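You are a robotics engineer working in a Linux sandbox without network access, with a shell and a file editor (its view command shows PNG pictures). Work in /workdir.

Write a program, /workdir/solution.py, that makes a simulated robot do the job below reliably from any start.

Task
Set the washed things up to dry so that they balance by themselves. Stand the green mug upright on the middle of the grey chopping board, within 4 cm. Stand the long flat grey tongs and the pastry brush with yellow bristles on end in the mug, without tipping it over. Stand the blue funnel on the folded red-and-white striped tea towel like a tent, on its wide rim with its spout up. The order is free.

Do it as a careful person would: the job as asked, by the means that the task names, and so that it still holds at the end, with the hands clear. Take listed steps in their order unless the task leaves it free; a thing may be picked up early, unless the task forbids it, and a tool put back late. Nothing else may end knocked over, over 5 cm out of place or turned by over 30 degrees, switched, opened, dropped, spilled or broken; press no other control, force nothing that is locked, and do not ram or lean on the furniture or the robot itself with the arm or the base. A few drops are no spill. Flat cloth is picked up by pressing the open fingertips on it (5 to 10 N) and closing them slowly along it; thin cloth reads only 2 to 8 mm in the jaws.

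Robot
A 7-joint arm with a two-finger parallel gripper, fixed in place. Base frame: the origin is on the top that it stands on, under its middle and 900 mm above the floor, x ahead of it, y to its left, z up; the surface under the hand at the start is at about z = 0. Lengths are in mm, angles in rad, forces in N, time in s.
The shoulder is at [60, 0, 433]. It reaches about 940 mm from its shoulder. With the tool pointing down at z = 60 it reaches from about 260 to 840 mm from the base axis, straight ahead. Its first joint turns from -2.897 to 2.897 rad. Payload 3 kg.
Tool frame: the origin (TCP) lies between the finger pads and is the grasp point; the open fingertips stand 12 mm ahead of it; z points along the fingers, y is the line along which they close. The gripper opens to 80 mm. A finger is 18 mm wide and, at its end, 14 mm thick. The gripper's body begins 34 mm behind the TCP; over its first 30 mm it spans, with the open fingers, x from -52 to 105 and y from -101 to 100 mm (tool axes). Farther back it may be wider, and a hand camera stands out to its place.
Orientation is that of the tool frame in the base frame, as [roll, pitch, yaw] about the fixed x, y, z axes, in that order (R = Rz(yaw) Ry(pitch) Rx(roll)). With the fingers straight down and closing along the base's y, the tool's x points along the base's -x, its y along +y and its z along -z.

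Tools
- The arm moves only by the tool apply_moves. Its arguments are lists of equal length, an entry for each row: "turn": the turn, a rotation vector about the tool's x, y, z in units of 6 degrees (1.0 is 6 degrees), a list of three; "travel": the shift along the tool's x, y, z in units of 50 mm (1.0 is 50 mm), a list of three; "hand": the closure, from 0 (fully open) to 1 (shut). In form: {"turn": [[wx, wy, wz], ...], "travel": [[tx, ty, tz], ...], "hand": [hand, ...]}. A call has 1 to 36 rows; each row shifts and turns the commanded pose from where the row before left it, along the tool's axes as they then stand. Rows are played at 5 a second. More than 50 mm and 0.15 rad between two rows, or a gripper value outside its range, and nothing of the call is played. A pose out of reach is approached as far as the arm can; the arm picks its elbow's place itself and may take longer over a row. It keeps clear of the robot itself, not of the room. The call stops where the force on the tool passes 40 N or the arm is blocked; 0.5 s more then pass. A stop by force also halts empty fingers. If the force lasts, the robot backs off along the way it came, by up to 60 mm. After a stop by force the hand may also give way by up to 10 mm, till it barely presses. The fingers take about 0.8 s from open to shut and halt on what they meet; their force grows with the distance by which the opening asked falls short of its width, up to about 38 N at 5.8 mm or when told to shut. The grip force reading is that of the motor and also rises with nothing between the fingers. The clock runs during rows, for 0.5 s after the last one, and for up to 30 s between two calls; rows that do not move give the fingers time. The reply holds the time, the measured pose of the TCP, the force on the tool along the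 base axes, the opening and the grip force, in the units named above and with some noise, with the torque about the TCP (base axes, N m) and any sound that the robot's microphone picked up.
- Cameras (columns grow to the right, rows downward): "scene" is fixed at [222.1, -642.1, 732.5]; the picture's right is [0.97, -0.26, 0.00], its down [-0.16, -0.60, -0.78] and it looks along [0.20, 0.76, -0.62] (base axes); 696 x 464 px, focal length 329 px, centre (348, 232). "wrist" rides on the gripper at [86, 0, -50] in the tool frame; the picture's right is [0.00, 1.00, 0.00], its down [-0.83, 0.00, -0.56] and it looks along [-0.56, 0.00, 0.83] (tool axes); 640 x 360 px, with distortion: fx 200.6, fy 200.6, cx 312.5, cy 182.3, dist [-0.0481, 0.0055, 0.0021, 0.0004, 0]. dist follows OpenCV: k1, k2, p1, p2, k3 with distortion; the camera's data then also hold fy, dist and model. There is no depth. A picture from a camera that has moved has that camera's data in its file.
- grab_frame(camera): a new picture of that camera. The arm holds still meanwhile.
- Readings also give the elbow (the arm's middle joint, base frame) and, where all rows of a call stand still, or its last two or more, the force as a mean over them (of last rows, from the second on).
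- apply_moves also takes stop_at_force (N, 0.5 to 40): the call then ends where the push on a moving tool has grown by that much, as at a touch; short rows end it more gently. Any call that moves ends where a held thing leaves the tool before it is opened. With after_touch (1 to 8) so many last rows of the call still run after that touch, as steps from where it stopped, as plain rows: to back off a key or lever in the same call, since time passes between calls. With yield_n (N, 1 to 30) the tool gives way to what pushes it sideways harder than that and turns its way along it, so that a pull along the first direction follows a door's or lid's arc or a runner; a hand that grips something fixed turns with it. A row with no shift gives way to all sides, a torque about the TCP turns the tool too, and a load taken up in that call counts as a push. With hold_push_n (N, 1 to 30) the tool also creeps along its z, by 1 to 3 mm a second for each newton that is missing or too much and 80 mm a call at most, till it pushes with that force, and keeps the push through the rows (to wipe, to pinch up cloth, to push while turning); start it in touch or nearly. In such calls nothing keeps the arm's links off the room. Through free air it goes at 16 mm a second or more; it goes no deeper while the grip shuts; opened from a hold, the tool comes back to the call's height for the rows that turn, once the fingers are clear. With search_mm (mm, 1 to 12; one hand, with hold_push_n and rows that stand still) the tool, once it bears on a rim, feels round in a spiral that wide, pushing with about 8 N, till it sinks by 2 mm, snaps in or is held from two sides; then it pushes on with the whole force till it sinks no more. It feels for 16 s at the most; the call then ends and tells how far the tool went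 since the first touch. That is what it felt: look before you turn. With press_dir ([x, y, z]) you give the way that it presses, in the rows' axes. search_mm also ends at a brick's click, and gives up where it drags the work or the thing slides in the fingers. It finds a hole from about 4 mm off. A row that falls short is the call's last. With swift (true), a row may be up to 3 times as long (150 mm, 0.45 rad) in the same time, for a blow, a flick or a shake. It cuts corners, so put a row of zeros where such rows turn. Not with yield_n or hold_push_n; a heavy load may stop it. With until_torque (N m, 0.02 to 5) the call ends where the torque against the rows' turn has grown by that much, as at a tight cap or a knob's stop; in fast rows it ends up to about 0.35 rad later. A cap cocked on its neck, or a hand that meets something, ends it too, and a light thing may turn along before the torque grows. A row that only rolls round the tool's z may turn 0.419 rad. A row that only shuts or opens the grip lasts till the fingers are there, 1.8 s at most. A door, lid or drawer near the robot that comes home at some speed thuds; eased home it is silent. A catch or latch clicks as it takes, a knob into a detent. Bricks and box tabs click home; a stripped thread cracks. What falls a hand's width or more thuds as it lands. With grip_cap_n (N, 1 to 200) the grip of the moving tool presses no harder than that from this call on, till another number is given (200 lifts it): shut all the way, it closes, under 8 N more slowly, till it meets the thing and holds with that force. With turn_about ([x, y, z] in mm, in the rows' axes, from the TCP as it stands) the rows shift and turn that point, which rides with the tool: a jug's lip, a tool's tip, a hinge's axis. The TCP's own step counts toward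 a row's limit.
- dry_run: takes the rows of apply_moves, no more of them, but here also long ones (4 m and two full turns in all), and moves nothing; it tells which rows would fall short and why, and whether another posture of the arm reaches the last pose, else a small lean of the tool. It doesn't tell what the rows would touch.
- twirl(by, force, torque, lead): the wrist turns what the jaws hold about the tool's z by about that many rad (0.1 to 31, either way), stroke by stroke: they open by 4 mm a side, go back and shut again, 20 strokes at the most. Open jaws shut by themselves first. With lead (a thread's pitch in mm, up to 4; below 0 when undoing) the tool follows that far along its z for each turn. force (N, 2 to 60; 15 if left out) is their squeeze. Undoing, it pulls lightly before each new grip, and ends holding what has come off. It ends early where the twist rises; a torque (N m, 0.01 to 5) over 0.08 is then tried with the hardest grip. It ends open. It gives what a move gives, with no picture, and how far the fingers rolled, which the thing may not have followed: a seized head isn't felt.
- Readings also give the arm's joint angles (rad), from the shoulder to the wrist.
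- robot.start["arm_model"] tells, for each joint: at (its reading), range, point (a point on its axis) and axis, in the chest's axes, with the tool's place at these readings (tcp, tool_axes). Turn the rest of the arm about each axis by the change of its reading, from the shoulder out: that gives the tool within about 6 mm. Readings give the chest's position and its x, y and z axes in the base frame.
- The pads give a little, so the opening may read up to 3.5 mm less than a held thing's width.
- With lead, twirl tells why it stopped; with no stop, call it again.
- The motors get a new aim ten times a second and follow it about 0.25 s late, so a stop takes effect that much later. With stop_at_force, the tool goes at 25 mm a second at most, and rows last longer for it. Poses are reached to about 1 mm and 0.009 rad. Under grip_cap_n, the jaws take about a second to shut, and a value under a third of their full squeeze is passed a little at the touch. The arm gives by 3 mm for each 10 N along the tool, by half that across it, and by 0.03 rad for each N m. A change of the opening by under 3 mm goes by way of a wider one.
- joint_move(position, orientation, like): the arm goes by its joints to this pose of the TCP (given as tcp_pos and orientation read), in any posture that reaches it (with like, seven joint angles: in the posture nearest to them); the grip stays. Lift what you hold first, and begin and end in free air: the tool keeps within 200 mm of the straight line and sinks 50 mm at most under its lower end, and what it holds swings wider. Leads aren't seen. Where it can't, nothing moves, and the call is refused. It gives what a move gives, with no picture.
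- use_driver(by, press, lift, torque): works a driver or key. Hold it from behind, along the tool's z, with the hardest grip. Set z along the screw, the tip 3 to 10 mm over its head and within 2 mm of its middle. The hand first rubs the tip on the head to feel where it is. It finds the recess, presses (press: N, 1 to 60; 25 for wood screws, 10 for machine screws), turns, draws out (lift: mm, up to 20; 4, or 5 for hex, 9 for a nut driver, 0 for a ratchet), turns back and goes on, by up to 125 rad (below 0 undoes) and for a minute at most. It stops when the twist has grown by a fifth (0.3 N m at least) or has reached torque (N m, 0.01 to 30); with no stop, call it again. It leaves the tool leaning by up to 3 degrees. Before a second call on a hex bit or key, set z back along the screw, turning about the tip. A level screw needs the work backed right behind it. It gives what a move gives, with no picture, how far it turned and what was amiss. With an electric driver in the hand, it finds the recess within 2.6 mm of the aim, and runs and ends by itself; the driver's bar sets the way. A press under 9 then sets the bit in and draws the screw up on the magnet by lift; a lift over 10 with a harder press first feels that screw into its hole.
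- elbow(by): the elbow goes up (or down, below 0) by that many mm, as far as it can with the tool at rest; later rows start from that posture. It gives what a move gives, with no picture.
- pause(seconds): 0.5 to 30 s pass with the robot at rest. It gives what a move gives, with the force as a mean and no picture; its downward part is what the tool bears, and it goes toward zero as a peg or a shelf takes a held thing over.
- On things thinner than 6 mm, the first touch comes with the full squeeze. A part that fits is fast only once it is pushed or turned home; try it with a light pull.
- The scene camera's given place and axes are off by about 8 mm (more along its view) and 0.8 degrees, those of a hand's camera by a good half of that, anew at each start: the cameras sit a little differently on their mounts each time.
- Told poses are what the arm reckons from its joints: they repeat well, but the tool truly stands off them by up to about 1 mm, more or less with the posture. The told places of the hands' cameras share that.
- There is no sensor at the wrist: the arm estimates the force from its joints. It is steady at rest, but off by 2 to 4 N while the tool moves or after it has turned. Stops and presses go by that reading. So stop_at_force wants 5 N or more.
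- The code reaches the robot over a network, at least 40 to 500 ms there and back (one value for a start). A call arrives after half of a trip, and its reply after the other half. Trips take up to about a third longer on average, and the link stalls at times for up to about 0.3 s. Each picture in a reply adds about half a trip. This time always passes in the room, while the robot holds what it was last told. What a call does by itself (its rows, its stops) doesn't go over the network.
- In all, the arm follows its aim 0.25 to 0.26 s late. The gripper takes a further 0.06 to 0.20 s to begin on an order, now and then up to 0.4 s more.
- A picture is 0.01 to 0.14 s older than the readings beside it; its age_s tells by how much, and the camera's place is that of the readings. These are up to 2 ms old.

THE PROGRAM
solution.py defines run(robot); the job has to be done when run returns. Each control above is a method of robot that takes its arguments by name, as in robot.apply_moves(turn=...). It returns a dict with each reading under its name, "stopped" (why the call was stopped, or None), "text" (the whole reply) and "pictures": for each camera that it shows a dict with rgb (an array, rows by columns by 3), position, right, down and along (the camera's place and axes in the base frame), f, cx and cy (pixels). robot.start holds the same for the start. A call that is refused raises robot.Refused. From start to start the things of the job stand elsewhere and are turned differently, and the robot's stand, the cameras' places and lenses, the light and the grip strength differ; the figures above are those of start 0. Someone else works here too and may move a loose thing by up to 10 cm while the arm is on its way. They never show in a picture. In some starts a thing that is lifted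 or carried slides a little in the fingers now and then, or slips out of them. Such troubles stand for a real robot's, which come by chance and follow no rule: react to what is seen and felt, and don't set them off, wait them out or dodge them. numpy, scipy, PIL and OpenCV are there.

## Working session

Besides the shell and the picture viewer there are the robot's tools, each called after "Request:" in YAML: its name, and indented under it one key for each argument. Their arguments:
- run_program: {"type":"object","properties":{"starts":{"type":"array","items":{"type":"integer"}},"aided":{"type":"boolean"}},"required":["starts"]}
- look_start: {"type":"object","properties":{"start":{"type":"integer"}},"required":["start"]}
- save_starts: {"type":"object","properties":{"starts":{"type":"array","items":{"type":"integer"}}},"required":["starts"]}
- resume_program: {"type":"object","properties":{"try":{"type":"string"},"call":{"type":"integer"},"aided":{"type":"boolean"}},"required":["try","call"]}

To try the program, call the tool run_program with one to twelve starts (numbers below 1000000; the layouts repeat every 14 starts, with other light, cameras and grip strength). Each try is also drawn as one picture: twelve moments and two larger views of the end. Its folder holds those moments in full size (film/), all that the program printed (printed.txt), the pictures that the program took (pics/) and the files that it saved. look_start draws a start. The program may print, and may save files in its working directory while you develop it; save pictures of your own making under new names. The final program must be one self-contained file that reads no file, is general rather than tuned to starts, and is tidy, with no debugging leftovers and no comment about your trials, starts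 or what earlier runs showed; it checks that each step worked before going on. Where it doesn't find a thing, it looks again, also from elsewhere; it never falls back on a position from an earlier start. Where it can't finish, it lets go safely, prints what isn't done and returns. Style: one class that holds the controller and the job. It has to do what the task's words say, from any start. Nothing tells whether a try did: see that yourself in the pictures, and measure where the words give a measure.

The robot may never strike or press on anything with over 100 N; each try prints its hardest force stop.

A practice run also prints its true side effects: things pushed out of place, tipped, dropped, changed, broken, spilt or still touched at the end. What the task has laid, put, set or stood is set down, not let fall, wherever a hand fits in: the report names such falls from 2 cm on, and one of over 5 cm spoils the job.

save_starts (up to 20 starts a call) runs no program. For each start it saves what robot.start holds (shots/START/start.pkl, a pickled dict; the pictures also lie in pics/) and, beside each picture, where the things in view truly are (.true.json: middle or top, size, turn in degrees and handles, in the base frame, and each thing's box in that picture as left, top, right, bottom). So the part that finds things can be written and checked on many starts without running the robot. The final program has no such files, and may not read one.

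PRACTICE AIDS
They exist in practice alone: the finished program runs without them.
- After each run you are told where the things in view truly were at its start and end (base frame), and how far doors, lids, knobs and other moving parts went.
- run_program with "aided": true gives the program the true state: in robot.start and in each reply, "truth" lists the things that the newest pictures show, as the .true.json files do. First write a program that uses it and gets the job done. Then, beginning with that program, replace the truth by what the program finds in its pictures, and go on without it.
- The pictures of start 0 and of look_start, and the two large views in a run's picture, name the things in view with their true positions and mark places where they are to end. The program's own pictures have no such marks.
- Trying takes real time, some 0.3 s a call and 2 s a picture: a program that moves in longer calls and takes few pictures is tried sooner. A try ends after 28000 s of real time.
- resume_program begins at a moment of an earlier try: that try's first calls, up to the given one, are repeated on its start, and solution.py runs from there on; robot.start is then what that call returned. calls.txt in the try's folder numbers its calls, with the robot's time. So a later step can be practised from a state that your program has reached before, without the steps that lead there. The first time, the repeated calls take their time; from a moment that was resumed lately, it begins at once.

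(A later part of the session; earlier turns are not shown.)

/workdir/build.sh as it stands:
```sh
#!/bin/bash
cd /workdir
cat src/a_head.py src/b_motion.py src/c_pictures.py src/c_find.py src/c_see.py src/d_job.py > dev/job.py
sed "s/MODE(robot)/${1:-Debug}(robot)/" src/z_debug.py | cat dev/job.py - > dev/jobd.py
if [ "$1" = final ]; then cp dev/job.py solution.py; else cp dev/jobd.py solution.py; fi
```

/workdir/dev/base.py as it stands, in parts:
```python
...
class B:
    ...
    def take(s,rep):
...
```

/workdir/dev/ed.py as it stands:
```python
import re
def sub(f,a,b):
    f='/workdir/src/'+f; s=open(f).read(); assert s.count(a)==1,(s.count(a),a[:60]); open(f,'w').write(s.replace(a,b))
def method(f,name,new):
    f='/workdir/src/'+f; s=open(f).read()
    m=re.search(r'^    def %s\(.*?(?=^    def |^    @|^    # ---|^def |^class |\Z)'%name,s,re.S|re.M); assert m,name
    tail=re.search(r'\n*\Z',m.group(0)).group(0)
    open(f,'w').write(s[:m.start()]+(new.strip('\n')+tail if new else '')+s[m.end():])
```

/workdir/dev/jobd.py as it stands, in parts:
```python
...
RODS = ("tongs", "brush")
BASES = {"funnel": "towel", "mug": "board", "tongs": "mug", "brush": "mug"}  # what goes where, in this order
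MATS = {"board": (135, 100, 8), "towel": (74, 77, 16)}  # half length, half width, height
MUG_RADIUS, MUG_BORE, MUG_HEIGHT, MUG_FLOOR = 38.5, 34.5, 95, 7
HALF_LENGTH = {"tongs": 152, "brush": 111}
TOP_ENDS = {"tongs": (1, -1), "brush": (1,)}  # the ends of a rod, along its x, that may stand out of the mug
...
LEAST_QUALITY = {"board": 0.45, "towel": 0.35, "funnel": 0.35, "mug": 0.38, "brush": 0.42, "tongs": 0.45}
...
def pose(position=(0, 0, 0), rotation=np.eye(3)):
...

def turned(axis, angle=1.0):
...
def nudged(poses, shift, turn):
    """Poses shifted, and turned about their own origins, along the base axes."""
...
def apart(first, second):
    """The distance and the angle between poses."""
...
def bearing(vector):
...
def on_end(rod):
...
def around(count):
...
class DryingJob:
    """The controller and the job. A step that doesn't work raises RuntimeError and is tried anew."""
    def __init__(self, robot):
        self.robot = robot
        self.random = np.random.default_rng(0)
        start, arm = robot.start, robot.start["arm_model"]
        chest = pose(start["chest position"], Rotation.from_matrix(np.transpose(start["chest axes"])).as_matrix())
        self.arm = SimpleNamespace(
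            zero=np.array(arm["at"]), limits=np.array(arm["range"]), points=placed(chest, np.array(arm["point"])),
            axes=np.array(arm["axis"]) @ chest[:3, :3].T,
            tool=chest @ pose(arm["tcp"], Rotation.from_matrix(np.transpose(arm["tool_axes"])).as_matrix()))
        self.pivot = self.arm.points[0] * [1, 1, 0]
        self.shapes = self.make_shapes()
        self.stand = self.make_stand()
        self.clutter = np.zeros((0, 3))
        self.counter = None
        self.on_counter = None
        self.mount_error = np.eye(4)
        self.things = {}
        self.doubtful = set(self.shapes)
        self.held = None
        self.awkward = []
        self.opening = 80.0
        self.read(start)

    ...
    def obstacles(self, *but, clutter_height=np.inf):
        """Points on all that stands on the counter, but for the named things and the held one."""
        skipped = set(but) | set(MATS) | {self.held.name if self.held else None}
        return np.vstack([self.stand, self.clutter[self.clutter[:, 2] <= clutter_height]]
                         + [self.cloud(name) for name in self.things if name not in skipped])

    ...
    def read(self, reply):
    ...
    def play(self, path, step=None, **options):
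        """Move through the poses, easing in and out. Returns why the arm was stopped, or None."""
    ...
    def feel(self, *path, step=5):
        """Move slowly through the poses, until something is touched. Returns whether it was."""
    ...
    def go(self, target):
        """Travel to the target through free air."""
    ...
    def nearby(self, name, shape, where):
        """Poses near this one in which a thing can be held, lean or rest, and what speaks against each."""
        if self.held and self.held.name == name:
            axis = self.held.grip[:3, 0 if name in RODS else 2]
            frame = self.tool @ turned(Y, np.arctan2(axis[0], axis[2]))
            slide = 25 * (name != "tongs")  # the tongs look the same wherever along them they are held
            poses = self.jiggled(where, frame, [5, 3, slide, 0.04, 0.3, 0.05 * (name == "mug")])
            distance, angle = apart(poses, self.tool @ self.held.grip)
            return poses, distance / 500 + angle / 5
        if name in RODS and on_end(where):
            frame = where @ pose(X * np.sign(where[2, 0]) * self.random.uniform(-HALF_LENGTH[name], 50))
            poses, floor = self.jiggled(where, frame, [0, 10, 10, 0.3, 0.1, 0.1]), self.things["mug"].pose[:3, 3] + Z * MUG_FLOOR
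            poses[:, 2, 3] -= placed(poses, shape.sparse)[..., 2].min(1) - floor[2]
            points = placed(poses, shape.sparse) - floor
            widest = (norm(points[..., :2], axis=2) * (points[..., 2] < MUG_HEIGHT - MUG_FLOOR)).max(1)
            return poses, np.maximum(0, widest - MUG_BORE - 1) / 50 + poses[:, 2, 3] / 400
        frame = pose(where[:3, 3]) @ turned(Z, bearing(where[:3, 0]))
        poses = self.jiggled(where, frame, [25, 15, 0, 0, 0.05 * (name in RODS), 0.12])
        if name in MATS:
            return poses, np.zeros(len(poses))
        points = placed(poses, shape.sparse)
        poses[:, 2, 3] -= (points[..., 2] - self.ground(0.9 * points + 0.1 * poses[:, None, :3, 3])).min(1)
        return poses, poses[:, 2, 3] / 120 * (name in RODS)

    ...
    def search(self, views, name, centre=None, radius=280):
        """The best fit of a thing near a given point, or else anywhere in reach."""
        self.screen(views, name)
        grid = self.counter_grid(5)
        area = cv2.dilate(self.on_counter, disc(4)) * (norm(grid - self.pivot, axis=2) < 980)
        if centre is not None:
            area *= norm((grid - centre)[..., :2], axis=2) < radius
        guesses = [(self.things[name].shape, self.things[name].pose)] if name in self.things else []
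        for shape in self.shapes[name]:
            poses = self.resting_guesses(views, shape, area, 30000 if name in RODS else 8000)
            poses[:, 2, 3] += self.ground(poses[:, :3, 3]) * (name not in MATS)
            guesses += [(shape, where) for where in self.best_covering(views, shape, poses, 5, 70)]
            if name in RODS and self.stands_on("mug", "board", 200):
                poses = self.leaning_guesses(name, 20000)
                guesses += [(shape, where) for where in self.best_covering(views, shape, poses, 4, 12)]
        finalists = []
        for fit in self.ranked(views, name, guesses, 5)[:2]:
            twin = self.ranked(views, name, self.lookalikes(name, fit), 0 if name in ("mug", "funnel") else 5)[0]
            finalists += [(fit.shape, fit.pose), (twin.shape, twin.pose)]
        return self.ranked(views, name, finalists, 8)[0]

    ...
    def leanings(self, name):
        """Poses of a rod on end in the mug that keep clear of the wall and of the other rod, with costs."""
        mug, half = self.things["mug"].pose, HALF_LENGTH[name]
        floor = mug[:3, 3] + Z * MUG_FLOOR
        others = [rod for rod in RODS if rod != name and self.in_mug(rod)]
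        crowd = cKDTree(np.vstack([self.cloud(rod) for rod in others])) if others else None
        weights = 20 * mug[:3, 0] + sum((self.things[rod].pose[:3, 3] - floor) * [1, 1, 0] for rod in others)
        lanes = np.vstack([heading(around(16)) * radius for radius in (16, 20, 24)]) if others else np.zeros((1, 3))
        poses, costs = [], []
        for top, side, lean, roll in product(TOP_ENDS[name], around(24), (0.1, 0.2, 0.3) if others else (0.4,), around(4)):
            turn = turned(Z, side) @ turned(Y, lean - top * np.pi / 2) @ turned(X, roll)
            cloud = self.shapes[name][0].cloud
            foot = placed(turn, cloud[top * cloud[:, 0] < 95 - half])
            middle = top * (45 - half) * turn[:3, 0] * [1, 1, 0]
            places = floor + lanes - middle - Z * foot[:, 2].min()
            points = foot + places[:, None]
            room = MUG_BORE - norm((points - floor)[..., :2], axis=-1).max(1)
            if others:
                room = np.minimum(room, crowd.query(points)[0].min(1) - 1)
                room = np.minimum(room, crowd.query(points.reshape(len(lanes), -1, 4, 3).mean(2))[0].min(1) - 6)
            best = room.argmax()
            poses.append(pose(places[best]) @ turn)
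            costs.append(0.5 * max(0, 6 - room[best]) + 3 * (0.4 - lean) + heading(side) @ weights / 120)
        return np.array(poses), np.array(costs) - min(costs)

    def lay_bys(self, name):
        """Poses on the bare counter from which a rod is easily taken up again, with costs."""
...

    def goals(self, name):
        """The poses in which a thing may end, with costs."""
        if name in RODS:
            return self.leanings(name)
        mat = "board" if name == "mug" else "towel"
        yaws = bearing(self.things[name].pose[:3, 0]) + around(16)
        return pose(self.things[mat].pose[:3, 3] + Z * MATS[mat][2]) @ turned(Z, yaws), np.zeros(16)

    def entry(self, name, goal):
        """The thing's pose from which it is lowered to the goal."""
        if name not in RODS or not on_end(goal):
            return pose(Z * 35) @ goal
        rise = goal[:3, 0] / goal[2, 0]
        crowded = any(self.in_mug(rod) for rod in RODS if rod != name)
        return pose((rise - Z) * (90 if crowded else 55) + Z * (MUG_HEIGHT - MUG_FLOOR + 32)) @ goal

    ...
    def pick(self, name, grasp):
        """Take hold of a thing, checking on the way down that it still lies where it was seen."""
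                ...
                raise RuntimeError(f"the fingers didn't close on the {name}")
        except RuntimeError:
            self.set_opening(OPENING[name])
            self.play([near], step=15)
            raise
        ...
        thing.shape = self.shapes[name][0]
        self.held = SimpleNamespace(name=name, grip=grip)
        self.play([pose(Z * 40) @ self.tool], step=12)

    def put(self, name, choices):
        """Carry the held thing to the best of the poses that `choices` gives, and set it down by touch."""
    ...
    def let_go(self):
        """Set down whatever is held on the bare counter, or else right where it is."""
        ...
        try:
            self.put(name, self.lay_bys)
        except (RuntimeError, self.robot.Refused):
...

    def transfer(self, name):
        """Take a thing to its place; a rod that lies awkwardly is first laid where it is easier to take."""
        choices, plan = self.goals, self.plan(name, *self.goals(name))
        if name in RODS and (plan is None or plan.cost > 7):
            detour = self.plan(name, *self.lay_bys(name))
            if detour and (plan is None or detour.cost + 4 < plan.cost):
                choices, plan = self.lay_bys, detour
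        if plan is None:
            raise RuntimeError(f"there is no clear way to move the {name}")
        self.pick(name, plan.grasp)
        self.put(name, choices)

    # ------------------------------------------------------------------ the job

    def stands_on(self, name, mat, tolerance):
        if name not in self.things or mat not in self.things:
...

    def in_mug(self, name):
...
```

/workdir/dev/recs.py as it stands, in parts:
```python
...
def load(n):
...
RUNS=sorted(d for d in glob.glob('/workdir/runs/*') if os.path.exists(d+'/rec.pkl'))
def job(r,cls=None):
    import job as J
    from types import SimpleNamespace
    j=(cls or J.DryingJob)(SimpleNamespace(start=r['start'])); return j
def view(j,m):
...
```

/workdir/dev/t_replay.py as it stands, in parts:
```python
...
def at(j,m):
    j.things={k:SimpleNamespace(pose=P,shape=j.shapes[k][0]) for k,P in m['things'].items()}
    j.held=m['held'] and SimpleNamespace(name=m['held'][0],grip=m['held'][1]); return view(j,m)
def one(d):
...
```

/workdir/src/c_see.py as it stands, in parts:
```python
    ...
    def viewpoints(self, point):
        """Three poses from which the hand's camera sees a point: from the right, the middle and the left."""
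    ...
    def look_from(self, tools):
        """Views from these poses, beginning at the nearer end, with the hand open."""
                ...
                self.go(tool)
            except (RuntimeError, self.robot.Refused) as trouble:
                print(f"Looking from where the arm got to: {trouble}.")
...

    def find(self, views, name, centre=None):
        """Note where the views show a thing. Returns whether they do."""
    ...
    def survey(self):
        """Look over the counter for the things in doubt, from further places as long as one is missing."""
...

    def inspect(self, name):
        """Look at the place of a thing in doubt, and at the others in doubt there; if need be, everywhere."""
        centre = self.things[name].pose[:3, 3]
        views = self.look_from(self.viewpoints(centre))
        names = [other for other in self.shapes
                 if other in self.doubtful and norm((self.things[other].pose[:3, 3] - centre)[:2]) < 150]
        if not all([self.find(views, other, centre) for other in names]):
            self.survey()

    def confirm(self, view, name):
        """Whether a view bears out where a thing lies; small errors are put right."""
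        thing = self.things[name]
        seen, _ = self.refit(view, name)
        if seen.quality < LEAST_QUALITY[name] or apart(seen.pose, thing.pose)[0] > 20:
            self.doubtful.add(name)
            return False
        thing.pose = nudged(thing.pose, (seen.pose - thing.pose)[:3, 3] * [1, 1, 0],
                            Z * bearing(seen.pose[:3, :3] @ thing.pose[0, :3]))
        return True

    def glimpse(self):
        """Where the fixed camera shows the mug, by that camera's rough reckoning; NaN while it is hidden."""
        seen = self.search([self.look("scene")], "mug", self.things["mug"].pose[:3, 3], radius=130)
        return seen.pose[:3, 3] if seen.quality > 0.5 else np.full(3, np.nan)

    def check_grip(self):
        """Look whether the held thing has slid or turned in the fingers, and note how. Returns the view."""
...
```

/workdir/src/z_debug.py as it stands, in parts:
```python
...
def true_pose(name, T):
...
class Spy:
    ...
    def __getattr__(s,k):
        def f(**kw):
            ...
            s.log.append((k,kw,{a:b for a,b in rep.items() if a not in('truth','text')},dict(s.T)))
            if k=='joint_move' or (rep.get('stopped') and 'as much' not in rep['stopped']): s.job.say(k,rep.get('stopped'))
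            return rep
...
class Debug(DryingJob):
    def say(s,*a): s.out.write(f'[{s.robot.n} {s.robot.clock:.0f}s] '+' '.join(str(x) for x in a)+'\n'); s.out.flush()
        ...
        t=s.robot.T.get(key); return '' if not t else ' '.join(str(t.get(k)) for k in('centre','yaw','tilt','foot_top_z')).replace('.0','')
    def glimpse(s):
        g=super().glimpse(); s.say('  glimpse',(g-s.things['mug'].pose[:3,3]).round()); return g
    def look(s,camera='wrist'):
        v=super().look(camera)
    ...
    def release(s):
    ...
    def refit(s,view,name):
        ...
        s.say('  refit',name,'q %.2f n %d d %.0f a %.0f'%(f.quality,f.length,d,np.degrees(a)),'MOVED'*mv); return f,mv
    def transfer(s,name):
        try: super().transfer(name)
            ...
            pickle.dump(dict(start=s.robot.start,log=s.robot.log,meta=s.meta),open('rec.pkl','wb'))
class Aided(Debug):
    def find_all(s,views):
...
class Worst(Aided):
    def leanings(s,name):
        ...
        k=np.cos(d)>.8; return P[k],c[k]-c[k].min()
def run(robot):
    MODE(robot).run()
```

```bash
cd /workdir && export OMP_NUM_THREADS=1 && python - <<'E'
import sys; sys.path.insert(0,'dev')
from ed import *
method('c_see.py','glimpse','''    def mug_has_stayed(self):
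        """False if the fixed camera, from which the arm may hide it, shows the mug off its first sighting."""
        seen = self.search([self.look("scene")], "mug", self.things["mug"].pose[:3, 3], radius=130)
        if seen.quality < LEAST_QUALITY["mug"] + 0.15:
            return True
        self.sightings.append(seen.pose)
        return apart(self.sightings[0], seen.pose)[0] < 20
''')
method('c_see.py','inspect','''    def inspect(self, name):
        """Look at the place of a thing in doubt, and at the others in doubt there; if need be, everywhere."""
        if name in self.things:
            centre = self.things[name].pose[:3, 3]
            views = self.look_from(self.viewpoints(centre))
            names = [other for other in self.shapes if other in self.doubtful & set(self.things)
                     and norm((self.things[other].pose[:3, 3] - centre)[:2]) < 150]
            if all([self.find(views, other, centre) for other in names]):
                return
        self.survey()
''')
method('c_see.py','confirm','''    def confirm(self, view, name):
        """Whether a view bears out where a thing lies; small errors are put right.

        Less will do where a closer inspection has already found the thing at a disputed place.
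        """
        thing = self.things[name]
        seen, _ = self.refit(view, name)
        upheld = any(apart(thing.pose, where)[0] < 12 for where in self.disputed)
        if seen.quality < LEAST_QUALITY[name] * (0.6 if upheld else 1) or apart(seen.pose, thing.pose)[0] > 20:
            self.disputed.append(thing.pose)
            return upheld and seen.quality > LEAST_QUALITY[name]
        thing.pose = nudged(thing.pose, (seen.pose - thing.pose)[:3, 3] * [1, 1, 0],
                            Z * bearing(seen.pose[:3, :3] @ thing.pose[0, :3]))
        return True
''')
sub('a_head.py','''        self.held = None
''','''        self.disputed = []
        self.sightings = []
        self.held = None
''')
sub('a_head.py','''HALF_LENGTH = {''','''MIDDLE = {"mug": 9 * X, "funnel": 0 * X}  # what is set on the middle of the mat; the mug's handle is at +x
HALF_LENGTH = {''')
sub('b_motion.py','''skipped = set(but) | set(MATS) | {self.held.name if self.held else None}''','''skipped = {*but, *MATS, *([self.held.name, *self.held.contents] if self.held else [])}''')
sub('b_motion.py','but for the named things and the held one.','but for the named things and what is carried.')
sub('d_job.py','''self.held = SimpleNamespace(name=name, grip=grip)''','''self.held = SimpleNamespace(name=name, grip=grip, contents=self.rods_in_mug() if name == "mug" else [])''')
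method('d_job.py','goals','''    def goals(self, name):
        """The poses in which a thing may end, with costs."""
        if name in RODS:
            return self.leanings(name)
        middle = self.things[BASES[name]].pose[:3, 3] + Z * MATS[BASES[name]][2]
        yaws = bearing(self.things[name].pose[:3, 0]) + around(16)
        return pose(middle) @ turned(Z, yaws) @ pose(-MIDDLE[name]), np.zeros(16)
''')
sub('d_job.py','others = [rod for rod in RODS if rod != name and self.in_mug(rod)]','others = self.rods_in_mug()')
sub('d_job.py','''        crowded = any(self.in_mug(rod) for rod in RODS if rod != name)
        return pose((rise - Z) * (90 if crowded else 55)''','''        return pose((rise - Z) * (90 if self.rods_in_mug() else 55)''')
method('d_job.py','put','''    def put(self, name, base=None):
        """Carry the held thing to its base, or without one to the bare counter, and set it down by touch."""
        leeway = 35 if base == "mug" else 14
        self.check_grip()
        for _ in range(4):
            plan = self.plan(name, *(self.goals(name) if base else self.lay_bys(name)))
            if plan is None:
                break
            self.go(self.entry(name, plan.goal) @ plan.grasp)
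            view = self.check_grip()
            if (base in MATS and not self.confirm(view, base)) or (base == "mug" and not self.mug_has_stayed()):
                raise RuntimeError(f"the {base} isn't where it was seen")
            if apart(inv(self.held.grip), plan.grasp)[1] > 0.15:
                continue
            over, target = self.entry(name, plan.goal) @ inv(self.held.grip), plan.goal @ inv(self.held.grip)
            self.play([over], step=12)
            touched = self.feel(target, pose(-Z * leeway) @ target, step=4)
            self.check_grip()
            landed = touched and self.things[name].pose[2, 3] - plan.goal[2, 3] < leeway
            if landed and (base != "mug" or self.mug_has_stayed()):
                return self.release()
            self.awkward.append(target)
            self.play([over], step=12)
        raise RuntimeError(f"the {name} couldn't be set down")
''')
sub('d_job.py','self.put(name, self.lay_bys)','self.put(name)')
method('d_job.py','transfer','''    def transfer(self, name):
        """Take a thing to its place; a rod that lies awkwardly is first laid where it is easier to take."""
        base, plan = BASES[name], self.plan(name, *self.goals(name))
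        if name in RODS and (plan is None or plan.cost > 7):
            detour = self.plan(name, *self.lay_bys(name))
            if detour and (plan is None or detour.cost + 4 < plan.cost):
                base, plan = None, detour
        if plan is None:
            raise RuntimeError(f"there is no clear way to move the {name}")
        if base == "mug":
            self.sightings.clear()
            self.mug_has_stayed()
        self.pick(name, plan.grasp)
        self.put(name, base)
''')
s=open('src/d_job.py').read()
s=s[:s.index('    def stands_on')]+'''    def stands_on_mat(self, name, tolerance):
        if not {name, BASES[name]} <= set(self.things):
            return False
        where = self.things[name].pose @ pose(MIDDLE[name])
        return where[2, 2] > 0.98 and norm((where - self.things[BASES[name]].pose)[:2, 3]) < tolerance

    def is_done(self, name):
        if name not in RODS:
            return self.stands_on_mat(name, 27 if name == "mug" else 20)
        if not {name, "mug"} <= set(self.things) or (self.held and self.held.name == name):
            return False
        rod = inv(self.things["mug"].pose) @ self.things[name].pose
        foot = rod[:3, 3] - np.sign(rod[2, 0]) * HALF_LENGTH[name] * rod[:3, 0]
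        return on_end(self.things[name].pose) and norm(foot[:2]) < MUG_RADIUS + 8 and foot[2] < 45

    def rods_in_mug(self):
        return [rod for rod in RODS if self.is_done(rod)]

    def next_thing(self):
        """The first thing that isn't in its place, has a place to go to and is worth another try."""
        for name, base in BASES.items():
            ready = self.stands_on_mat("mug", 35) if name in RODS else base in self.things
            if ready and name in self.things and not self.is_done(name) and self.tries[name] < 8:
                return name
        return None

    def review(self, *names):
        """Look anew at these things; the mug and the rods in it go together."""
        self.doubtful.update(names)
        if self.doubtful & {"mug", *self.rods_in_mug()}:
            self.doubtful.update(["mug", *self.rods_in_mug()])
        for name in self.shapes:
            if name in self.doubtful:
                self.inspect(name)

    def attempt(self, name):
        """Try once to take a thing to its place, and look at what has come of it."""
        self.tries[name] += 1
        touched = [name, *(self.rods_in_mug() if name == "mug" else [])]
        try:
            self.transfer(name)
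        except self.troubles as trouble:
            print(f"Trying again: {trouble}.")
            if self.held:
                self.let_go()
            touched.append(BASES[name])
        self.review(*touched)

    def run(self):
        try:
            self.survey()
            while self.next_thing():
                self.attempt(self.next_thing())
                if not self.next_thing():
                    self.review(*self.shapes)
        except self.troubles as trouble:
            print(f"Giving up: {trouble}.")
        left = [name for name in BASES if name in self.doubtful or not self.is_done(name)]
        print("Not done: " + ", ".join(left) if left else "Everything is set up to dry.")


def run(robot):
    DryingJob(robot).run()
'''
s=s.replace('(RuntimeError, self.robot.Refused)','self.troubles'); open('src/d_job.py','w').write(s)
sub('c_see.py','(RuntimeError, self.robot.Refused)','self.troubles')
sub('a_head.py','''        self.random = np''','''        self.troubles = (RuntimeError, robot.Refused)
        self.tries = dict.fromkeys(BASES, 0)
        self.random = np''')
sub('c_find.py','self.stands_on("mug", "board", 200)','"mug" in self.things and self.things["mug"].pose[2, 2] > 0.9')
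sub('c_find.py','if name in RODS and on_end(where):','if name in RODS and on_end(where) and "mug" in self.things:')
s=open('src/z_debug.py').read()
s=s.replace('''    def glimpse(s):
        g=super().glimpse(); s.say('  glimpse',(g-s.things['mug'].pose[:3,3]).round()); return g
''','''    def mug_has_stayed(s):
        g=super().mug_has_stayed(); s.say('  stayed',g,[(P-s.things['mug'].pose)[:2,3].round().tolist() for P in s.sightings]); return g
''')
s=s[:s.index('class Aided')]+'def run(robot):\n    MODE(robot).run()\n'; open('src/z_debug.py','w').write(s)
E
sed -i "s/SimpleNamespace(start=r\['start'\])/SimpleNamespace(start=r['start'],Refused=KeyError)/" dev/recs.py
sed -i "s/grip=m\['held'\]\[1\])/grip=m['held'][1],contents=[])/" dev/t_replay.py
grep -n "in_mug(\|stands_on(" src/*.py | grep -v rods_in_mug
./build.sh Debug; python dev/t_replay.py held | sed 's/ \[[^]]*\]//g' | grep -v '^7:' | tr '\n' ' '
cat > dev/audit.py <<'E'
"""Anomalies in the recorded runs of a batch."""
import sys,re; sys.path.insert(0,'dev')
from recs import *
from jobd import *
for d in [d for d in RUNS if any('/'+a+'_' in d for a in sys.argv[1:])]:
    L=open(d+'/log.txt').read().split('\n'); out=[]
    for l in L:
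        c=l[1:].split(' ')[0]
        if 'TROUBLE' in l: out.append(c+' T:'+re.search(r'\((.*)\) \[',l).group(1)[5:45])
        elif 'Error' in l or 'joint_move' in l or 'None' in l and 'plan' in l or 'stayed False' in l or 'LOST' in l: out.append(c+l.split(']',1)[-1][:50])
        elif 'refit' in l:
            w=l.split()
            if 'MOVED' in l or float(w[5])<.48: out.append(c+' '+' '.join([w[3][:3],w[5],'d'+w[9],'a'+w[11]]+w[12:]))
        elif ' held ' in l and 'true [' in l:
            a,b=[np.array(x.replace(',',' ').split(),float) for x in re.search(r'model \[(.*?)\].*true \[(.*?)\]',l).groups()]
            if norm(a-b)>9: out.append(c+' heldErr %s %.0f'%(l.split()[3][:3],norm(a-b)))
        elif ' seen ' in l and float(re.search(r'q (\S+)',l).group(1))<.53: out.append(c+' seen '+l.split()[3][:3]+re.search(r'q (\S+)',l).group(1))
        elif 'plan' in l and float(l.split()[5])>6: out.append(c+' cost %s %s'%(l.split()[3][:3],l.split()[5]))
    r=load(d); T=r['log'][-1][3]; s=''
    if T:
        P={n:true_pose(n,T) for n in ('mug','board','funnel','towel',*RODS)}
        s='mug %.0f/%.0f fun %.0f z %d %d'%(norm((P['mug']-P['board'])[:2,3]),norm(T['mug']['centre'][:2]-P['board'][:2,3]),norm((P['funnel']-P['towel'])[:2,3]),P['tongs'][2,3],P['brush'][2,3])
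    print(d.split('start')[-1],L[-2].split(']')[0][1:],'FAIL' if 'False' in L[-2] else 'ok',s,'|','; '.join(out)[:700])
E
```

```text
140: 141: 22bru 0.56(1 1 0 1) 142: 143: 25bru 0.54(2 1 -3 1) 30bru 0.57(2 1 1 0) 144: 14mug 0.74(2 0 1 1)! 151: 146: 26bru 0.59(0 -1 0 2) 148: 15mug 0.54(-4 2 0 0) 149: 152: 22bru 0.77(2 0 -6 11)! 16: 27: 31: 33: 38: 154: 155: 69bru 0.55(1 -1 -5 0) 156: 29bru 0.57(0 0 -3 2) 157: 158: 41mug 0.55(-15 -2 -8 10)! 42mug 0.67(-17 -3 -2 13)! 43mug 0.48(-17 -3 -3 16)! 57bru 0.57(3 4 -3 0) 159: 160: 40bru 0.54(0 0 0 3) 
```

```bash
cd /workdir && python - <<'E'
import sys; sys.path.insert(0,'dev')
from ed import *
method('c_see.py','confirm','''    def confirm(self, view, name):
        """Whether a view bears out where a thing lies; small errors are put right.

        Less will do where an inspection has found the thing again at a place that was disputed before.
        """
        thing = self.things[name]
        seen, _ = self.refit(view, name)
        if seen.quality > LEAST_QUALITY[name] and apart(seen.pose, thing.pose)[0] < 20:
            thing.pose = nudged(thing.pose, (seen.pose - thing.pose)[:3, 3] * [1, 1, 0],
                                Z * bearing(seen.pose[:3, :3] @ thing.pose[0, :3]))
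            return True
        upheld = any(apart(thing.pose, where)[0] < 12 for where in self.disputed)
        self.disputed.append(thing.pose)
        return upheld and seen.quality > 0.6 * LEAST_QUALITY[name]
''')
E
./build.sh Debug
```

```text
(no output)
```

Request:
run_program:
  starts: [161,162,163,164,165,166,167,155,158]
  aided: true

```text
start 161: the program ran to its end; ended at 295 s after 148 calls; force stops 0; side effects: none; picture: runs/010_start161/film.png
truly, at the start (base frame, mm): mug middle [638.0, 284.0, 48.0], turned -127.0 degrees; grey chopping board top [596.0, 57.0, 8.0], turned 179.0 degrees; grey tongs middle [500.0, 436.0, 7.0], turned 4.0 degrees; mug top [649.0, 298.0, 7.0], turned -127.0 degrees; yellow pastry brush middle [180.0, 306.0, 5.0], turned -144.0 degrees; funnel middle [314.0, -68.0, 63.0], turned 91.0 degrees; folded tea towel middle [550.0, -180.0, 8.0], turned 180.0 degrees; sprung leg of the tongs middle [496.0, 436.0, 13.0], turned to -0.0 degrees (shut 0.0, open 9.0)
truly, at the end (base frame, mm): mug middle [589.0, 52.0, 56.0], turned -148.0 degrees; grey chopping board top [596.0, 57.0, 8.0], turned 179.0 degrees; grey tongs middle [580.0, 110.0, 144.0], turned -62.0 degrees; mug top [604.0, 61.0, 15.0], turned -148.0 degrees; yellow pastry brush middle [576.0, 78.0, 112.0], turned 123.0 degrees; funnel middle [558.0, -177.0, 79.0], turned 24.0 degrees; folded tea towel middle [550.0, -180.0, 8.0], turned 180.0 degrees; lid middle [650.0, -500.0, 282.0], turned 180.0 degrees; lid middle [520.0, -500.0, 95.0], turned 180.0 degrees; lemon middle [410.0, -303.0, 28.0]; balsamic bottle middle [650.0, -500.0, 144.0], turned 180.0 degrees; garlic bulb middle [430.0, -400.0, 26.0], turned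 180.0 degrees; lemon middle [349.0, -271.0, 28.0]; spice jar middle [520.0, -500.0, 50.0], turned 180.0 degrees; steel bowl of chopped herbs middle [769.0, -191.0, 35.0], turned 180.0 degrees
truly, parts that move: sprung leg of the tongs turns from 0 (shut) to 9 (open) degrees: -0 at the start, -0 to 4 on the way, 3.1 at the end; induction plate heat dial turns from 210 (shut) to 0 (open) degrees: 210 at the start, 210 to 210 on the way, 210 at the end; head of the pepper mill turns from 0 (shut) to 360 (open) degrees: 0 at the start, 0 to 0 on the way, 0 at the end
Everything is set up to dry.

start 162: the program ran to its end; ended at 236 s after 124 calls; force stops 0; side effects: none; picture: runs/010_start162/film.png
truly, at the start (base frame, mm): mug middle [589.0, 329.0, 48.0], turned 38.0 degrees; grey chopping board top [618.0, 108.0, 8.0], turned 1.0 degrees; grey tongs middle [233.0, 463.0, 7.0], turned 151.0 degrees; mug top [575.0, 318.0, 7.0], turned 38.0 degrees; yellow pastry brush middle [334.0, 226.0, 5.0], turned -32.0 degrees; funnel middle [335.0, -72.0, 63.0], turned -1.0 degrees; folded tea towel middle [550.0, -180.0, 8.0], turned 180.0 degrees; grey chopping board middle [618.0, 108.0, 4.0], turned 1.0 degrees; steel bowl of chopped herbs middle [769.0, -191.0, 35.0], turned 180.0 degrees
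truly, at the end (base frame, mm): mug middle [628.0, 110.0, 56.0], turned 16.0 degrees; grey chopping board top [618.0, 108.0, 8.0], turned 1.0 degrees; grey tongs middle [558.0, 119.0, 146.0], turned 168.0 degrees; mug top [610.0, 105.0, 15.0], turned 16.0 degrees; yellow pastry brush middle [611.0, 110.0, 121.0], turned 86.0 degrees; funnel middle [558.0, -178.0, 79.0], turned 21.0 degrees; folded tea towel middle [550.0, -180.0, 8.0], turned 180.0 degrees; lid middle [650.0, -500.0, 282.0], turned 180.0 degrees; lid middle [520.0, -500.0, 95.0], turned 180.0 degrees; lemon middle [410.0, -303.0, 28.0]; balsamic bottle middle [650.0, -500.0, 144.0], turned 180.0 degrees; garlic bulb middle [430.0, -400.0, 26.0], turned 180.0 degrees; lemon middle [349.0, -271.0, 28.0]; spice jar middle [520.0, -500.0, 50.0], turned 180.0 degrees
truly, parts that move: sprung leg of the tongs turns from 0 (shut) to 9 (open) degrees: -0 at the start, -0 to -0 on the way, -0 at the end; head of the pepper mill turns from 0 (shut) to 360 (open) degrees: 0 at the start, 0 to 0 on the way, 0 at the end
Everything is set up to dry.

start 163: the program ran to its end; ended at 356 s after 162 calls; force stops 0; side effects: none; picture: runs/010_start163/film.png
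truly, at the start (base frame, mm): mug middle [649.0, 215.0, 48.0], turned 86.0 degrees; grey chopping board top [520.0, -110.0, 8.0], turned 180.0 degrees; grey tongs middle [750.0, 336.0, 7.0], turned 3.0 degrees; mug top [648.0, 197.0, 7.0], turned 86.0 degrees; yellow pastry brush middle [415.0, 75.0, 5.0], turned -160.0 degrees; funnel middle [275.0, -93.0, 63.0], turned 78.0 degrees; folded tea towel middle [500.0, -330.0, 8.0], turned 180.0 degrees; sprung leg of the tongs middle [747.0, 336.0, 13.0], turned to -0.0 degrees (shut 0.0, open 9.0)
truly, at the end (base frame, mm): mug middle [528.0, -107.0, 56.0], turned 40.0 degrees; grey tongs middle [470.0, -89.0, 144.0], turned -32.0 degrees; yellow pastry brush middle [509.0, -113.0, 121.0], turned 90.0 degrees; funnel middle [497.0, -322.0, 79.0], turned 101.0 degrees; folded tea towel middle [500.0, -330.0, 8.0], turned 180.0 degrees; lid middle [600.0, -650.0, 282.0], turned 180.0 degrees; lemon middle [360.0, -453.0, 28.0]; lid middle [470.0, -650.0, 95.0], turned 180.0 degrees; lemon middle [299.0, -421.0, 28.0]; garlic bulb middle [380.0, -550.0, 26.0], turned 180.0 degrees; balsamic bottle middle [600.0, -650.0, 144.0], turned 180.0 degrees; spice jar middle [470.0, -650.0, 50.0], turned 180.0 degrees; sprung leg of the tongs middle [476.0, -91.0, 152.0], turned to 1.7 degrees (shut 0.0, open 9.0)
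truly, parts that move: sprung leg of the tongs turns from 0 (shut) to 9 (open) degrees: -0 at the start, -0 to 4 on the way, 1.7 at the end; induction plate heat dial turns from 210 (shut) to 0 (open) degrees: 210 at the start, 210 to 210 on the way, 210 at the end; head of the pepper mill turns from 0 (shut) to 360 (open) degrees: 0 at the start, 0 to 0 on the way, 0 at the end
Everything is set up to dry.

start 164: the program ran to its end; ended at 366 s after 189 calls; force stops 0; side effects: none; picture: runs/010_start164/film.png
truly, at the start (base frame, mm): mug middle [523.0, 285.0, 48.0], turned -176.0 degrees; grey chopping board top [570.0, 90.0, 8.0], turned 180.0 degrees; grey tongs middle [601.0, 534.0, 7.0], turned -171.0 degrees; yellow pastry brush middle [478.0, 400.0, 5.0], turned 3.0 degrees; funnel middle [327.0, 155.0, 63.0], turned -73.0 degrees; folded tea towel middle [550.0, -130.0, 8.0], turned 180.0 degrees; grey chopping board middle [570.0, 90.0, 4.0], turned 180.0 degrees
truly, at the end (base frame, mm): mug middle [568.0, 76.0, 56.0], turned 115.0 degrees; grey tongs middle [485.0, 45.0, 141.0], turned -144.0 degrees; mug top [575.0, 60.0, 15.0], turned 115.0 degrees; yellow pastry brush middle [587.0, 91.0, 107.0], turned 78.0 degrees; funnel middle [540.0, -124.0, 79.0], turned 150.0 degrees; folded tea towel middle [550.0, -130.0, 8.0], turned 180.0 degrees; lid middle [650.0, -450.0, 282.0], turned 180.0 degrees; lid middle [520.0, -450.0, 95.0], turned 180.0 degrees; lemon middle [410.0, -253.0, 28.0]; balsamic bottle middle [650.0, -450.0, 144.0], turned 180.0 degrees; garlic bulb middle [430.0, -350.0, 26.0], turned 180.0 degrees; sprung leg of the tongs middle [511.0, 41.0, 151.0], turned to 9.0 degrees (shut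 0.0, open 9.0); lemon middle [349.0, -221.0, 28.0]; spice jar middle [520.0, -450.0, 50.0], turned 180.0 degrees; steel bowl of chopped herbs middle [769.0, -141.0, 35.0], turned 180.0 degrees
truly, parts that move: sprung leg of the tongs turns from 0 (shut) to 9 (open) degrees: -0 at the start, -0 to 9 on the way, 9 at the end; right double base unit door turns from 0 (shut) to 108 (open) degrees: 0 at the start, 0 to 0 on the way, 0 at the end
Trying again: the funnel isn't where it was seen.
Trying again: the board isn't where it was seen.
Trying again: the brush left the fingers.
Everything is set up to dry.

start 165: the program ran to its end; ended at 256 s after 125 calls; force stops 0; side effects: none; picture: runs/010_start165/film.png
truly, at the start (base frame, mm): mug middle [820.0, 368.0, 48.0], turned -152.0 degrees; grey chopping board top [570.0, 40.0, 8.0], turned 180.0 degrees; grey tongs middle [525.0, 375.0, 7.0], turned 98.0 degrees; mug top [836.0, 377.0, 7.0], turned -152.0 degrees; yellow pastry brush middle [248.0, 280.0, 5.0], turned 83.0 degrees; funnel middle [334.0, -59.0, 63.0], turned 95.0 degrees; folded tea towel middle [550.0, -180.0, 8.0], turned 180.0 degrees; sprung leg of the tongs middle [524.0, 371.0, 13.0], turned to -0.0 degrees (shut 0.0, open 9.0); grey chopping board middle [570.0, 40.0, 4.0], turned 180.0 degrees
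truly, at the end (base frame, mm): mug middle [570.0, 24.0, 56.0], turned -89.0 degrees; grey chopping board top [570.0, 40.0, 8.0], turned 180.0 degrees; grey tongs middle [532.0, 81.0, 146.0], turned 134.0 degrees; mug top [570.0, 42.0, 15.0], turned -89.0 degrees; yellow pastry brush middle [537.0, 51.0, 114.0], turned 134.0 degrees; funnel middle [548.0, -172.0, 79.0], turned 95.0 degrees; folded tea towel middle [550.0, -180.0, 8.0], turned 180.0 degrees; lid middle [650.0, -500.0, 282.0], turned 180.0 degrees; lid middle [520.0, -500.0, 95.0], turned 180.0 degrees; lemon middle [410.0, -303.0, 28.0]; balsamic bottle middle [650.0, -500.0, 144.0], turned 180.0 degrees; garlic bulb middle [430.0, -400.0, 26.0], turned 180.0 degrees; lemon middle [349.0, -271.0, 28.0]; spice jar middle [520.0, -500.0, 50.0], turned 180.0 degrees; sprung leg of the tongs middle [537.0, 76.0, 146.0], turned to -0.0 degrees (shut 0.0, open 9.0)
truly, parts that move: sprung leg of the tongs turns from 0 (shut) to 9 (open) degrees: -0 at the start, -0 to -0 on the way, -0 at the end; head of the pepper mill turns from 0 (shut) to 360 (open) degrees: 0 at the start, 0 to 0 on the way, 0 at the end; second drawer slides from 0 (shut) to 495 (open) mm: 0 at the start, 0 to 0 on the way, 0 at the end
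Everything is set up to dry.

start 166: the program ran to its end; ended at 265 s after 148 calls; force stops 0; side effects: none; picture: runs/010_start166/film.png
truly, at the start (base frame, mm): mug middle [773.0, 99.0, 48.0], turned 12.0 degrees; grey chopping board top [520.0, -10.0, 8.0], turned 180.0 degrees; grey tongs middle [613.0, 380.0, 7.0], turned 53.0 degrees; mug top [755.0, 96.0, 7.0], turned 12.0 degrees; yellow pastry brush middle [251.0, 165.0, 5.0], turned 179.0 degrees; funnel middle [261.0, 21.0, 63.0], turned 65.0 degrees; folded tea towel middle [500.0, -230.0, 8.0], turned 180.0 degrees; lemon middle [360.0, -353.0, 28.0]; lemon middle [299.0, -321.0, 28.0]; garlic bulb middle [380.0, -450.0, 26.0], turned 180.0 degrees; lid middle [470.0, -550.0, 95.0], turned 180.0 degrees; lid middle [600.0, -550.0, 282.0], turned 180.0 degrees; spice jar middle [470.0, -550.0, 50.0], turned 180.0 degrees; balsamic bottle middle [600.0, -550.0, 144.0], turned 180.0 degrees; grey chopping board middle [520.0, -10.0, 4.0], turned 180.0 degrees; steel bowl of chopped herbs middle [719.0, -241.0, 35.0], turned 180.0 degrees
truly, at the end (base frame, mm): mug middle [528.0, -13.0, 56.0], turned -10.0 degrees; grey tongs middle [457.0, -25.0, 143.0], turned 16.0 degrees; yellow pastry brush middle [485.0, -33.0, 112.0], turned -162.0 degrees; funnel middle [504.0, -222.0, 79.0], turned 65.0 degrees; folded tea towel middle [500.0, -230.0, 8.0], turned 180.0 degrees; lid middle [600.0, -550.0, 282.0], turned 180.0 degrees; lemon middle [360.0, -353.0, 28.0]; lid middle [470.0, -550.0, 95.0], turned 180.0 degrees; lemon middle [299.0, -321.0, 28.0]; garlic bulb middle [380.0, -450.0, 26.0], turned 180.0 degrees; balsamic bottle middle [600.0, -550.0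, 144.0], turned 180.0 degrees; sprung leg of the tongs middle [463.0, -23.0, 151.0], turned to 1.5 degrees (shut 0.0, open 9.0); spice jar middle [470.0, -550.0, 50.0], turned 180.0 degrees
truly, parts that move: sprung leg of the tongs turns from 0 (shut) to 9 (open) degrees: -0 at the start, -0 to 3.7 on the way, 1.5 at the end; head of the pepper mill turns from 0 (shut) to 360 (open) degrees: 0 at the start, 0 to 0 on the way, 0 at the end; right double base unit door turns from 0 (shut) to 108 (open) degrees: 0 at the start, 0 to 0 on the way, 0 at the end
Everything is set up to dry.

start 167: the program ran to its end; ended at 237 s after 123 calls; force stops 0; side effects: none; picture: runs/010_start167/film.png
truly, at the start (base frame, mm): mug middle [835.0, 381.0, 48.0], turned 33.0 degrees; grey chopping board top [543.0, 179.0, 8.0], turned 175.0 degrees; grey tongs middle [526.0, 432.0, 7.0], turned -22.0 degrees; mug top [820.0, 372.0, 7.0], turned 33.0 degrees; yellow pastry brush middle [289.0, 320.0, 5.0], turned 180.0 degrees; funnel middle [299.0, 180.0, 63.0], turned 4.0 degrees; folded tea towel middle [500.0, -130.0, 8.0], turned 180.0 degrees; sprung leg of the tongs middle [523.0, 434.0, 13.0], turned to -0.0 degrees (shut 0.0, open 9.0); grey chopping board middle [543.0, 179.0, 4.0], turned 175.0 degrees
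truly, at the end (base frame, mm): mug middle [555.0, 156.0, 56.0], turned -59.0 degrees; grey chopping board top [543.0, 179.0, 8.0], turned 175.0 degrees; grey tongs middle [510.0, 212.0, 144.0], turned -46.0 degrees; mug top [546.0, 171.0, 15.0], turned -59.0 degrees; yellow pastry brush middle [549.0, 179.0, 119.0], turned 71.0 degrees; funnel middle [493.0, -137.0, 79.0], turned -131.0 degrees; folded tea towel middle [500.0, -130.0, 8.0], turned 180.0 degrees; lid middle [600.0, -450.0, 282.0], turned 180.0 degrees; lid middle [470.0, -450.0, 95.0], turned 180.0 degrees; lemon middle [360.0, -253.0, 28.0]; balsamic bottle middle [600.0, -450.0, 144.0], turned 180.0 degrees; garlic bulb middle [380.0, -350.0, 26.0], turned 180.0 degrees; lemon middle [299.0, -221.0, 28.0]; spice jar middle [470.0, -450.0, 50.0], turned 180.0 degrees; steel bowl of chopped herbs middle [719.0, -141.0, 35.0], turned 180.0 degrees
truly, parts that move: sprung leg of the tongs turns from 0 (shut) to 9 (open) degrees: -0 at the start, -0 to 4 on the way, 2 at the end; head of the pepper mill turns from 0 (shut) to 360 (open) degrees: 0 at the start, 0 to 0 on the way, 0 at the end
Everything is set up to dry.

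start 155: the program ran to its end; ended at 228 s after 125 calls; force stops 0; side effects: none; picture: runs/010_start155/film.png
truly, at the start (base frame, mm): mug middle [680.0, 275.0, 48.0], turned -141.0 degrees; grey chopping board top [570.0, 40.0, 8.0], turned 180.0 degrees; grey tongs middle [614.0, 393.0, 7.0], turned 6.0 degrees; mug top [694.0, 286.0, 7.0], turned -141.0 degrees; yellow pastry brush middle [307.0, 411.0, 5.0], turned 77.0 degrees; funnel middle [297.0, 14.0, 63.0], turned -145.0 degrees; folded tea towel middle [550.0, -180.0, 8.0], turned 180.0 degrees; grey chopping board middle [570.0, 40.0, 4.0], turned 180.0 degrees; lemon middle [349.0, -271.0, 28.0]; lemon middle [410.0, -303.0, 28.0]; steel bowl of chopped herbs middle [769.0, -191.0, 35.0], turned 180.0 degrees
truly, at the end (base frame, mm): mug middle [563.0, 33.0, 56.0], turned -143.0 degrees; grey chopping board top [570.0, 40.0, 8.0], turned 180.0 degrees; grey tongs middle [554.0, 94.0, 143.0], turned -63.0 degrees; mug top [577.0, 44.0, 15.0], turned -143.0 degrees; yellow pastry brush middle [552.0, 66.0, 111.0], turned 119.0 degrees; funnel middle [540.0, -186.0, 79.0], turned -145.0 degrees; folded tea towel middle [550.0, -180.0, 8.0], turned 180.0 degrees; lid middle [650.0, -500.0, 282.0], turned 180.0 degrees; lid middle [520.0, -500.0, 95.0], turned 180.0 degrees; lemon middle [410.0, -303.0, 28.0]; balsamic bottle middle [650.0, -500.0, 144.0], turned 180.0 degrees; garlic bulb middle [430.0, -400.0, 26.0], turned 180.0 degrees; lemon middle [349.0, -271.0, 28.0]; spice jar middle [520.0, -500.0, 50.0], turned 180.0 degrees
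truly, parts that move: sprung leg of the tongs turns from 0 (shut) to 9 (open) degrees: -0 at the start, -0 to 4.2 on the way, 1.2 at the end; head of the pepper mill turns from 0 (shut) to 360 (open) degrees: 0 at the start, 0 to 0 on the way, 0 at the end
Everything is set up to dry.

start 158: the program ran to its end; ended at 234 s after 124 calls; force stops 0; side effects: none; picture: runs/010_start158/film.png
truly, at the start (base frame, mm): mug middle [736.0, -263.0, 48.0], turned 174.0 degrees; grey chopping board top [431.0, -375.0, 8.0], turned 135.0 degrees; grey tongs middle [547.0, -79.0, 7.0], turned 136.0 degrees; mug top [754.0, -264.0, 7.0], turned 174.0 degrees; yellow pastry brush middle [415.0, 145.0, 5.0], turned 56.0 degrees; funnel middle [209.0, -137.0, 63.0], turned 55.0 degrees; folded tea towel middle [262.0, -516.0, 8.0], turned 135.0 degrees; grey chopping board middle [431.0, -375.0, 4.0], turned 135.0 degrees; sprung leg of the tongs middle [549.0, -82.0, 13.0], turned to -0.0 degrees (shut 0.0, open 9.0); steel bowl of chopped herbs middle [409.0, -678.0, 35.0], turned 135.0 degrees
truly, at the end (base frame, mm): mug middle [422.0, -366.0, 56.0], turned 132.0 degrees; grey chopping board top [431.0, -375.0, 8.0], turned 135.0 degrees; grey tongs middle [387.0, -407.0, 143.0], turned 30.0 degrees; mug top [434.0, -379.0, 15.0], turned 132.0 degrees; yellow pastry brush middle [414.0, -384.0, 118.0], turned -125.0 degrees; funnel middle [265.0, -502.0, 79.0], turned 56.0 degrees; folded tea towel middle [262.0, -516.0, 8.0], turned 135.0 degrees; lid middle [14.0, -721.0, 95.0], turned 135.0 degrees; lemon middle [76.0, -504.0, 28.0]; lemon middle [56.0, -438.0, 28.0]; balsamic bottle middle [106.0, -813.0, 144.0], turned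 135.0 degrees; garlic bulb middle [21.0, -587.0, 26.0], turned 135.0 degrees; sprung leg of the tongs middle [390.0, -405.0, 150.0], turned to 0.3 degrees (shut 0.0, open 9.0); spice jar middle [14.0, -721.0, 50.0], turned 135.0 degrees
truly, parts that move: sprung leg of the tongs turns from 0 (shut) to 9 (open) degrees: -0 at the start, -0 to 3.9 on the way, 0.3 at the end; top drawer slides from 0 (shut) to 495 (open) mm: 0 at the start, 0 to 0 on the way, 0 at the end; head of the pepper mill turns from 0 (shut) to 360 (open) degrees: 0 at the start, 0 to 0 on the way, 0 at the end
Everything is set up to dry.
```

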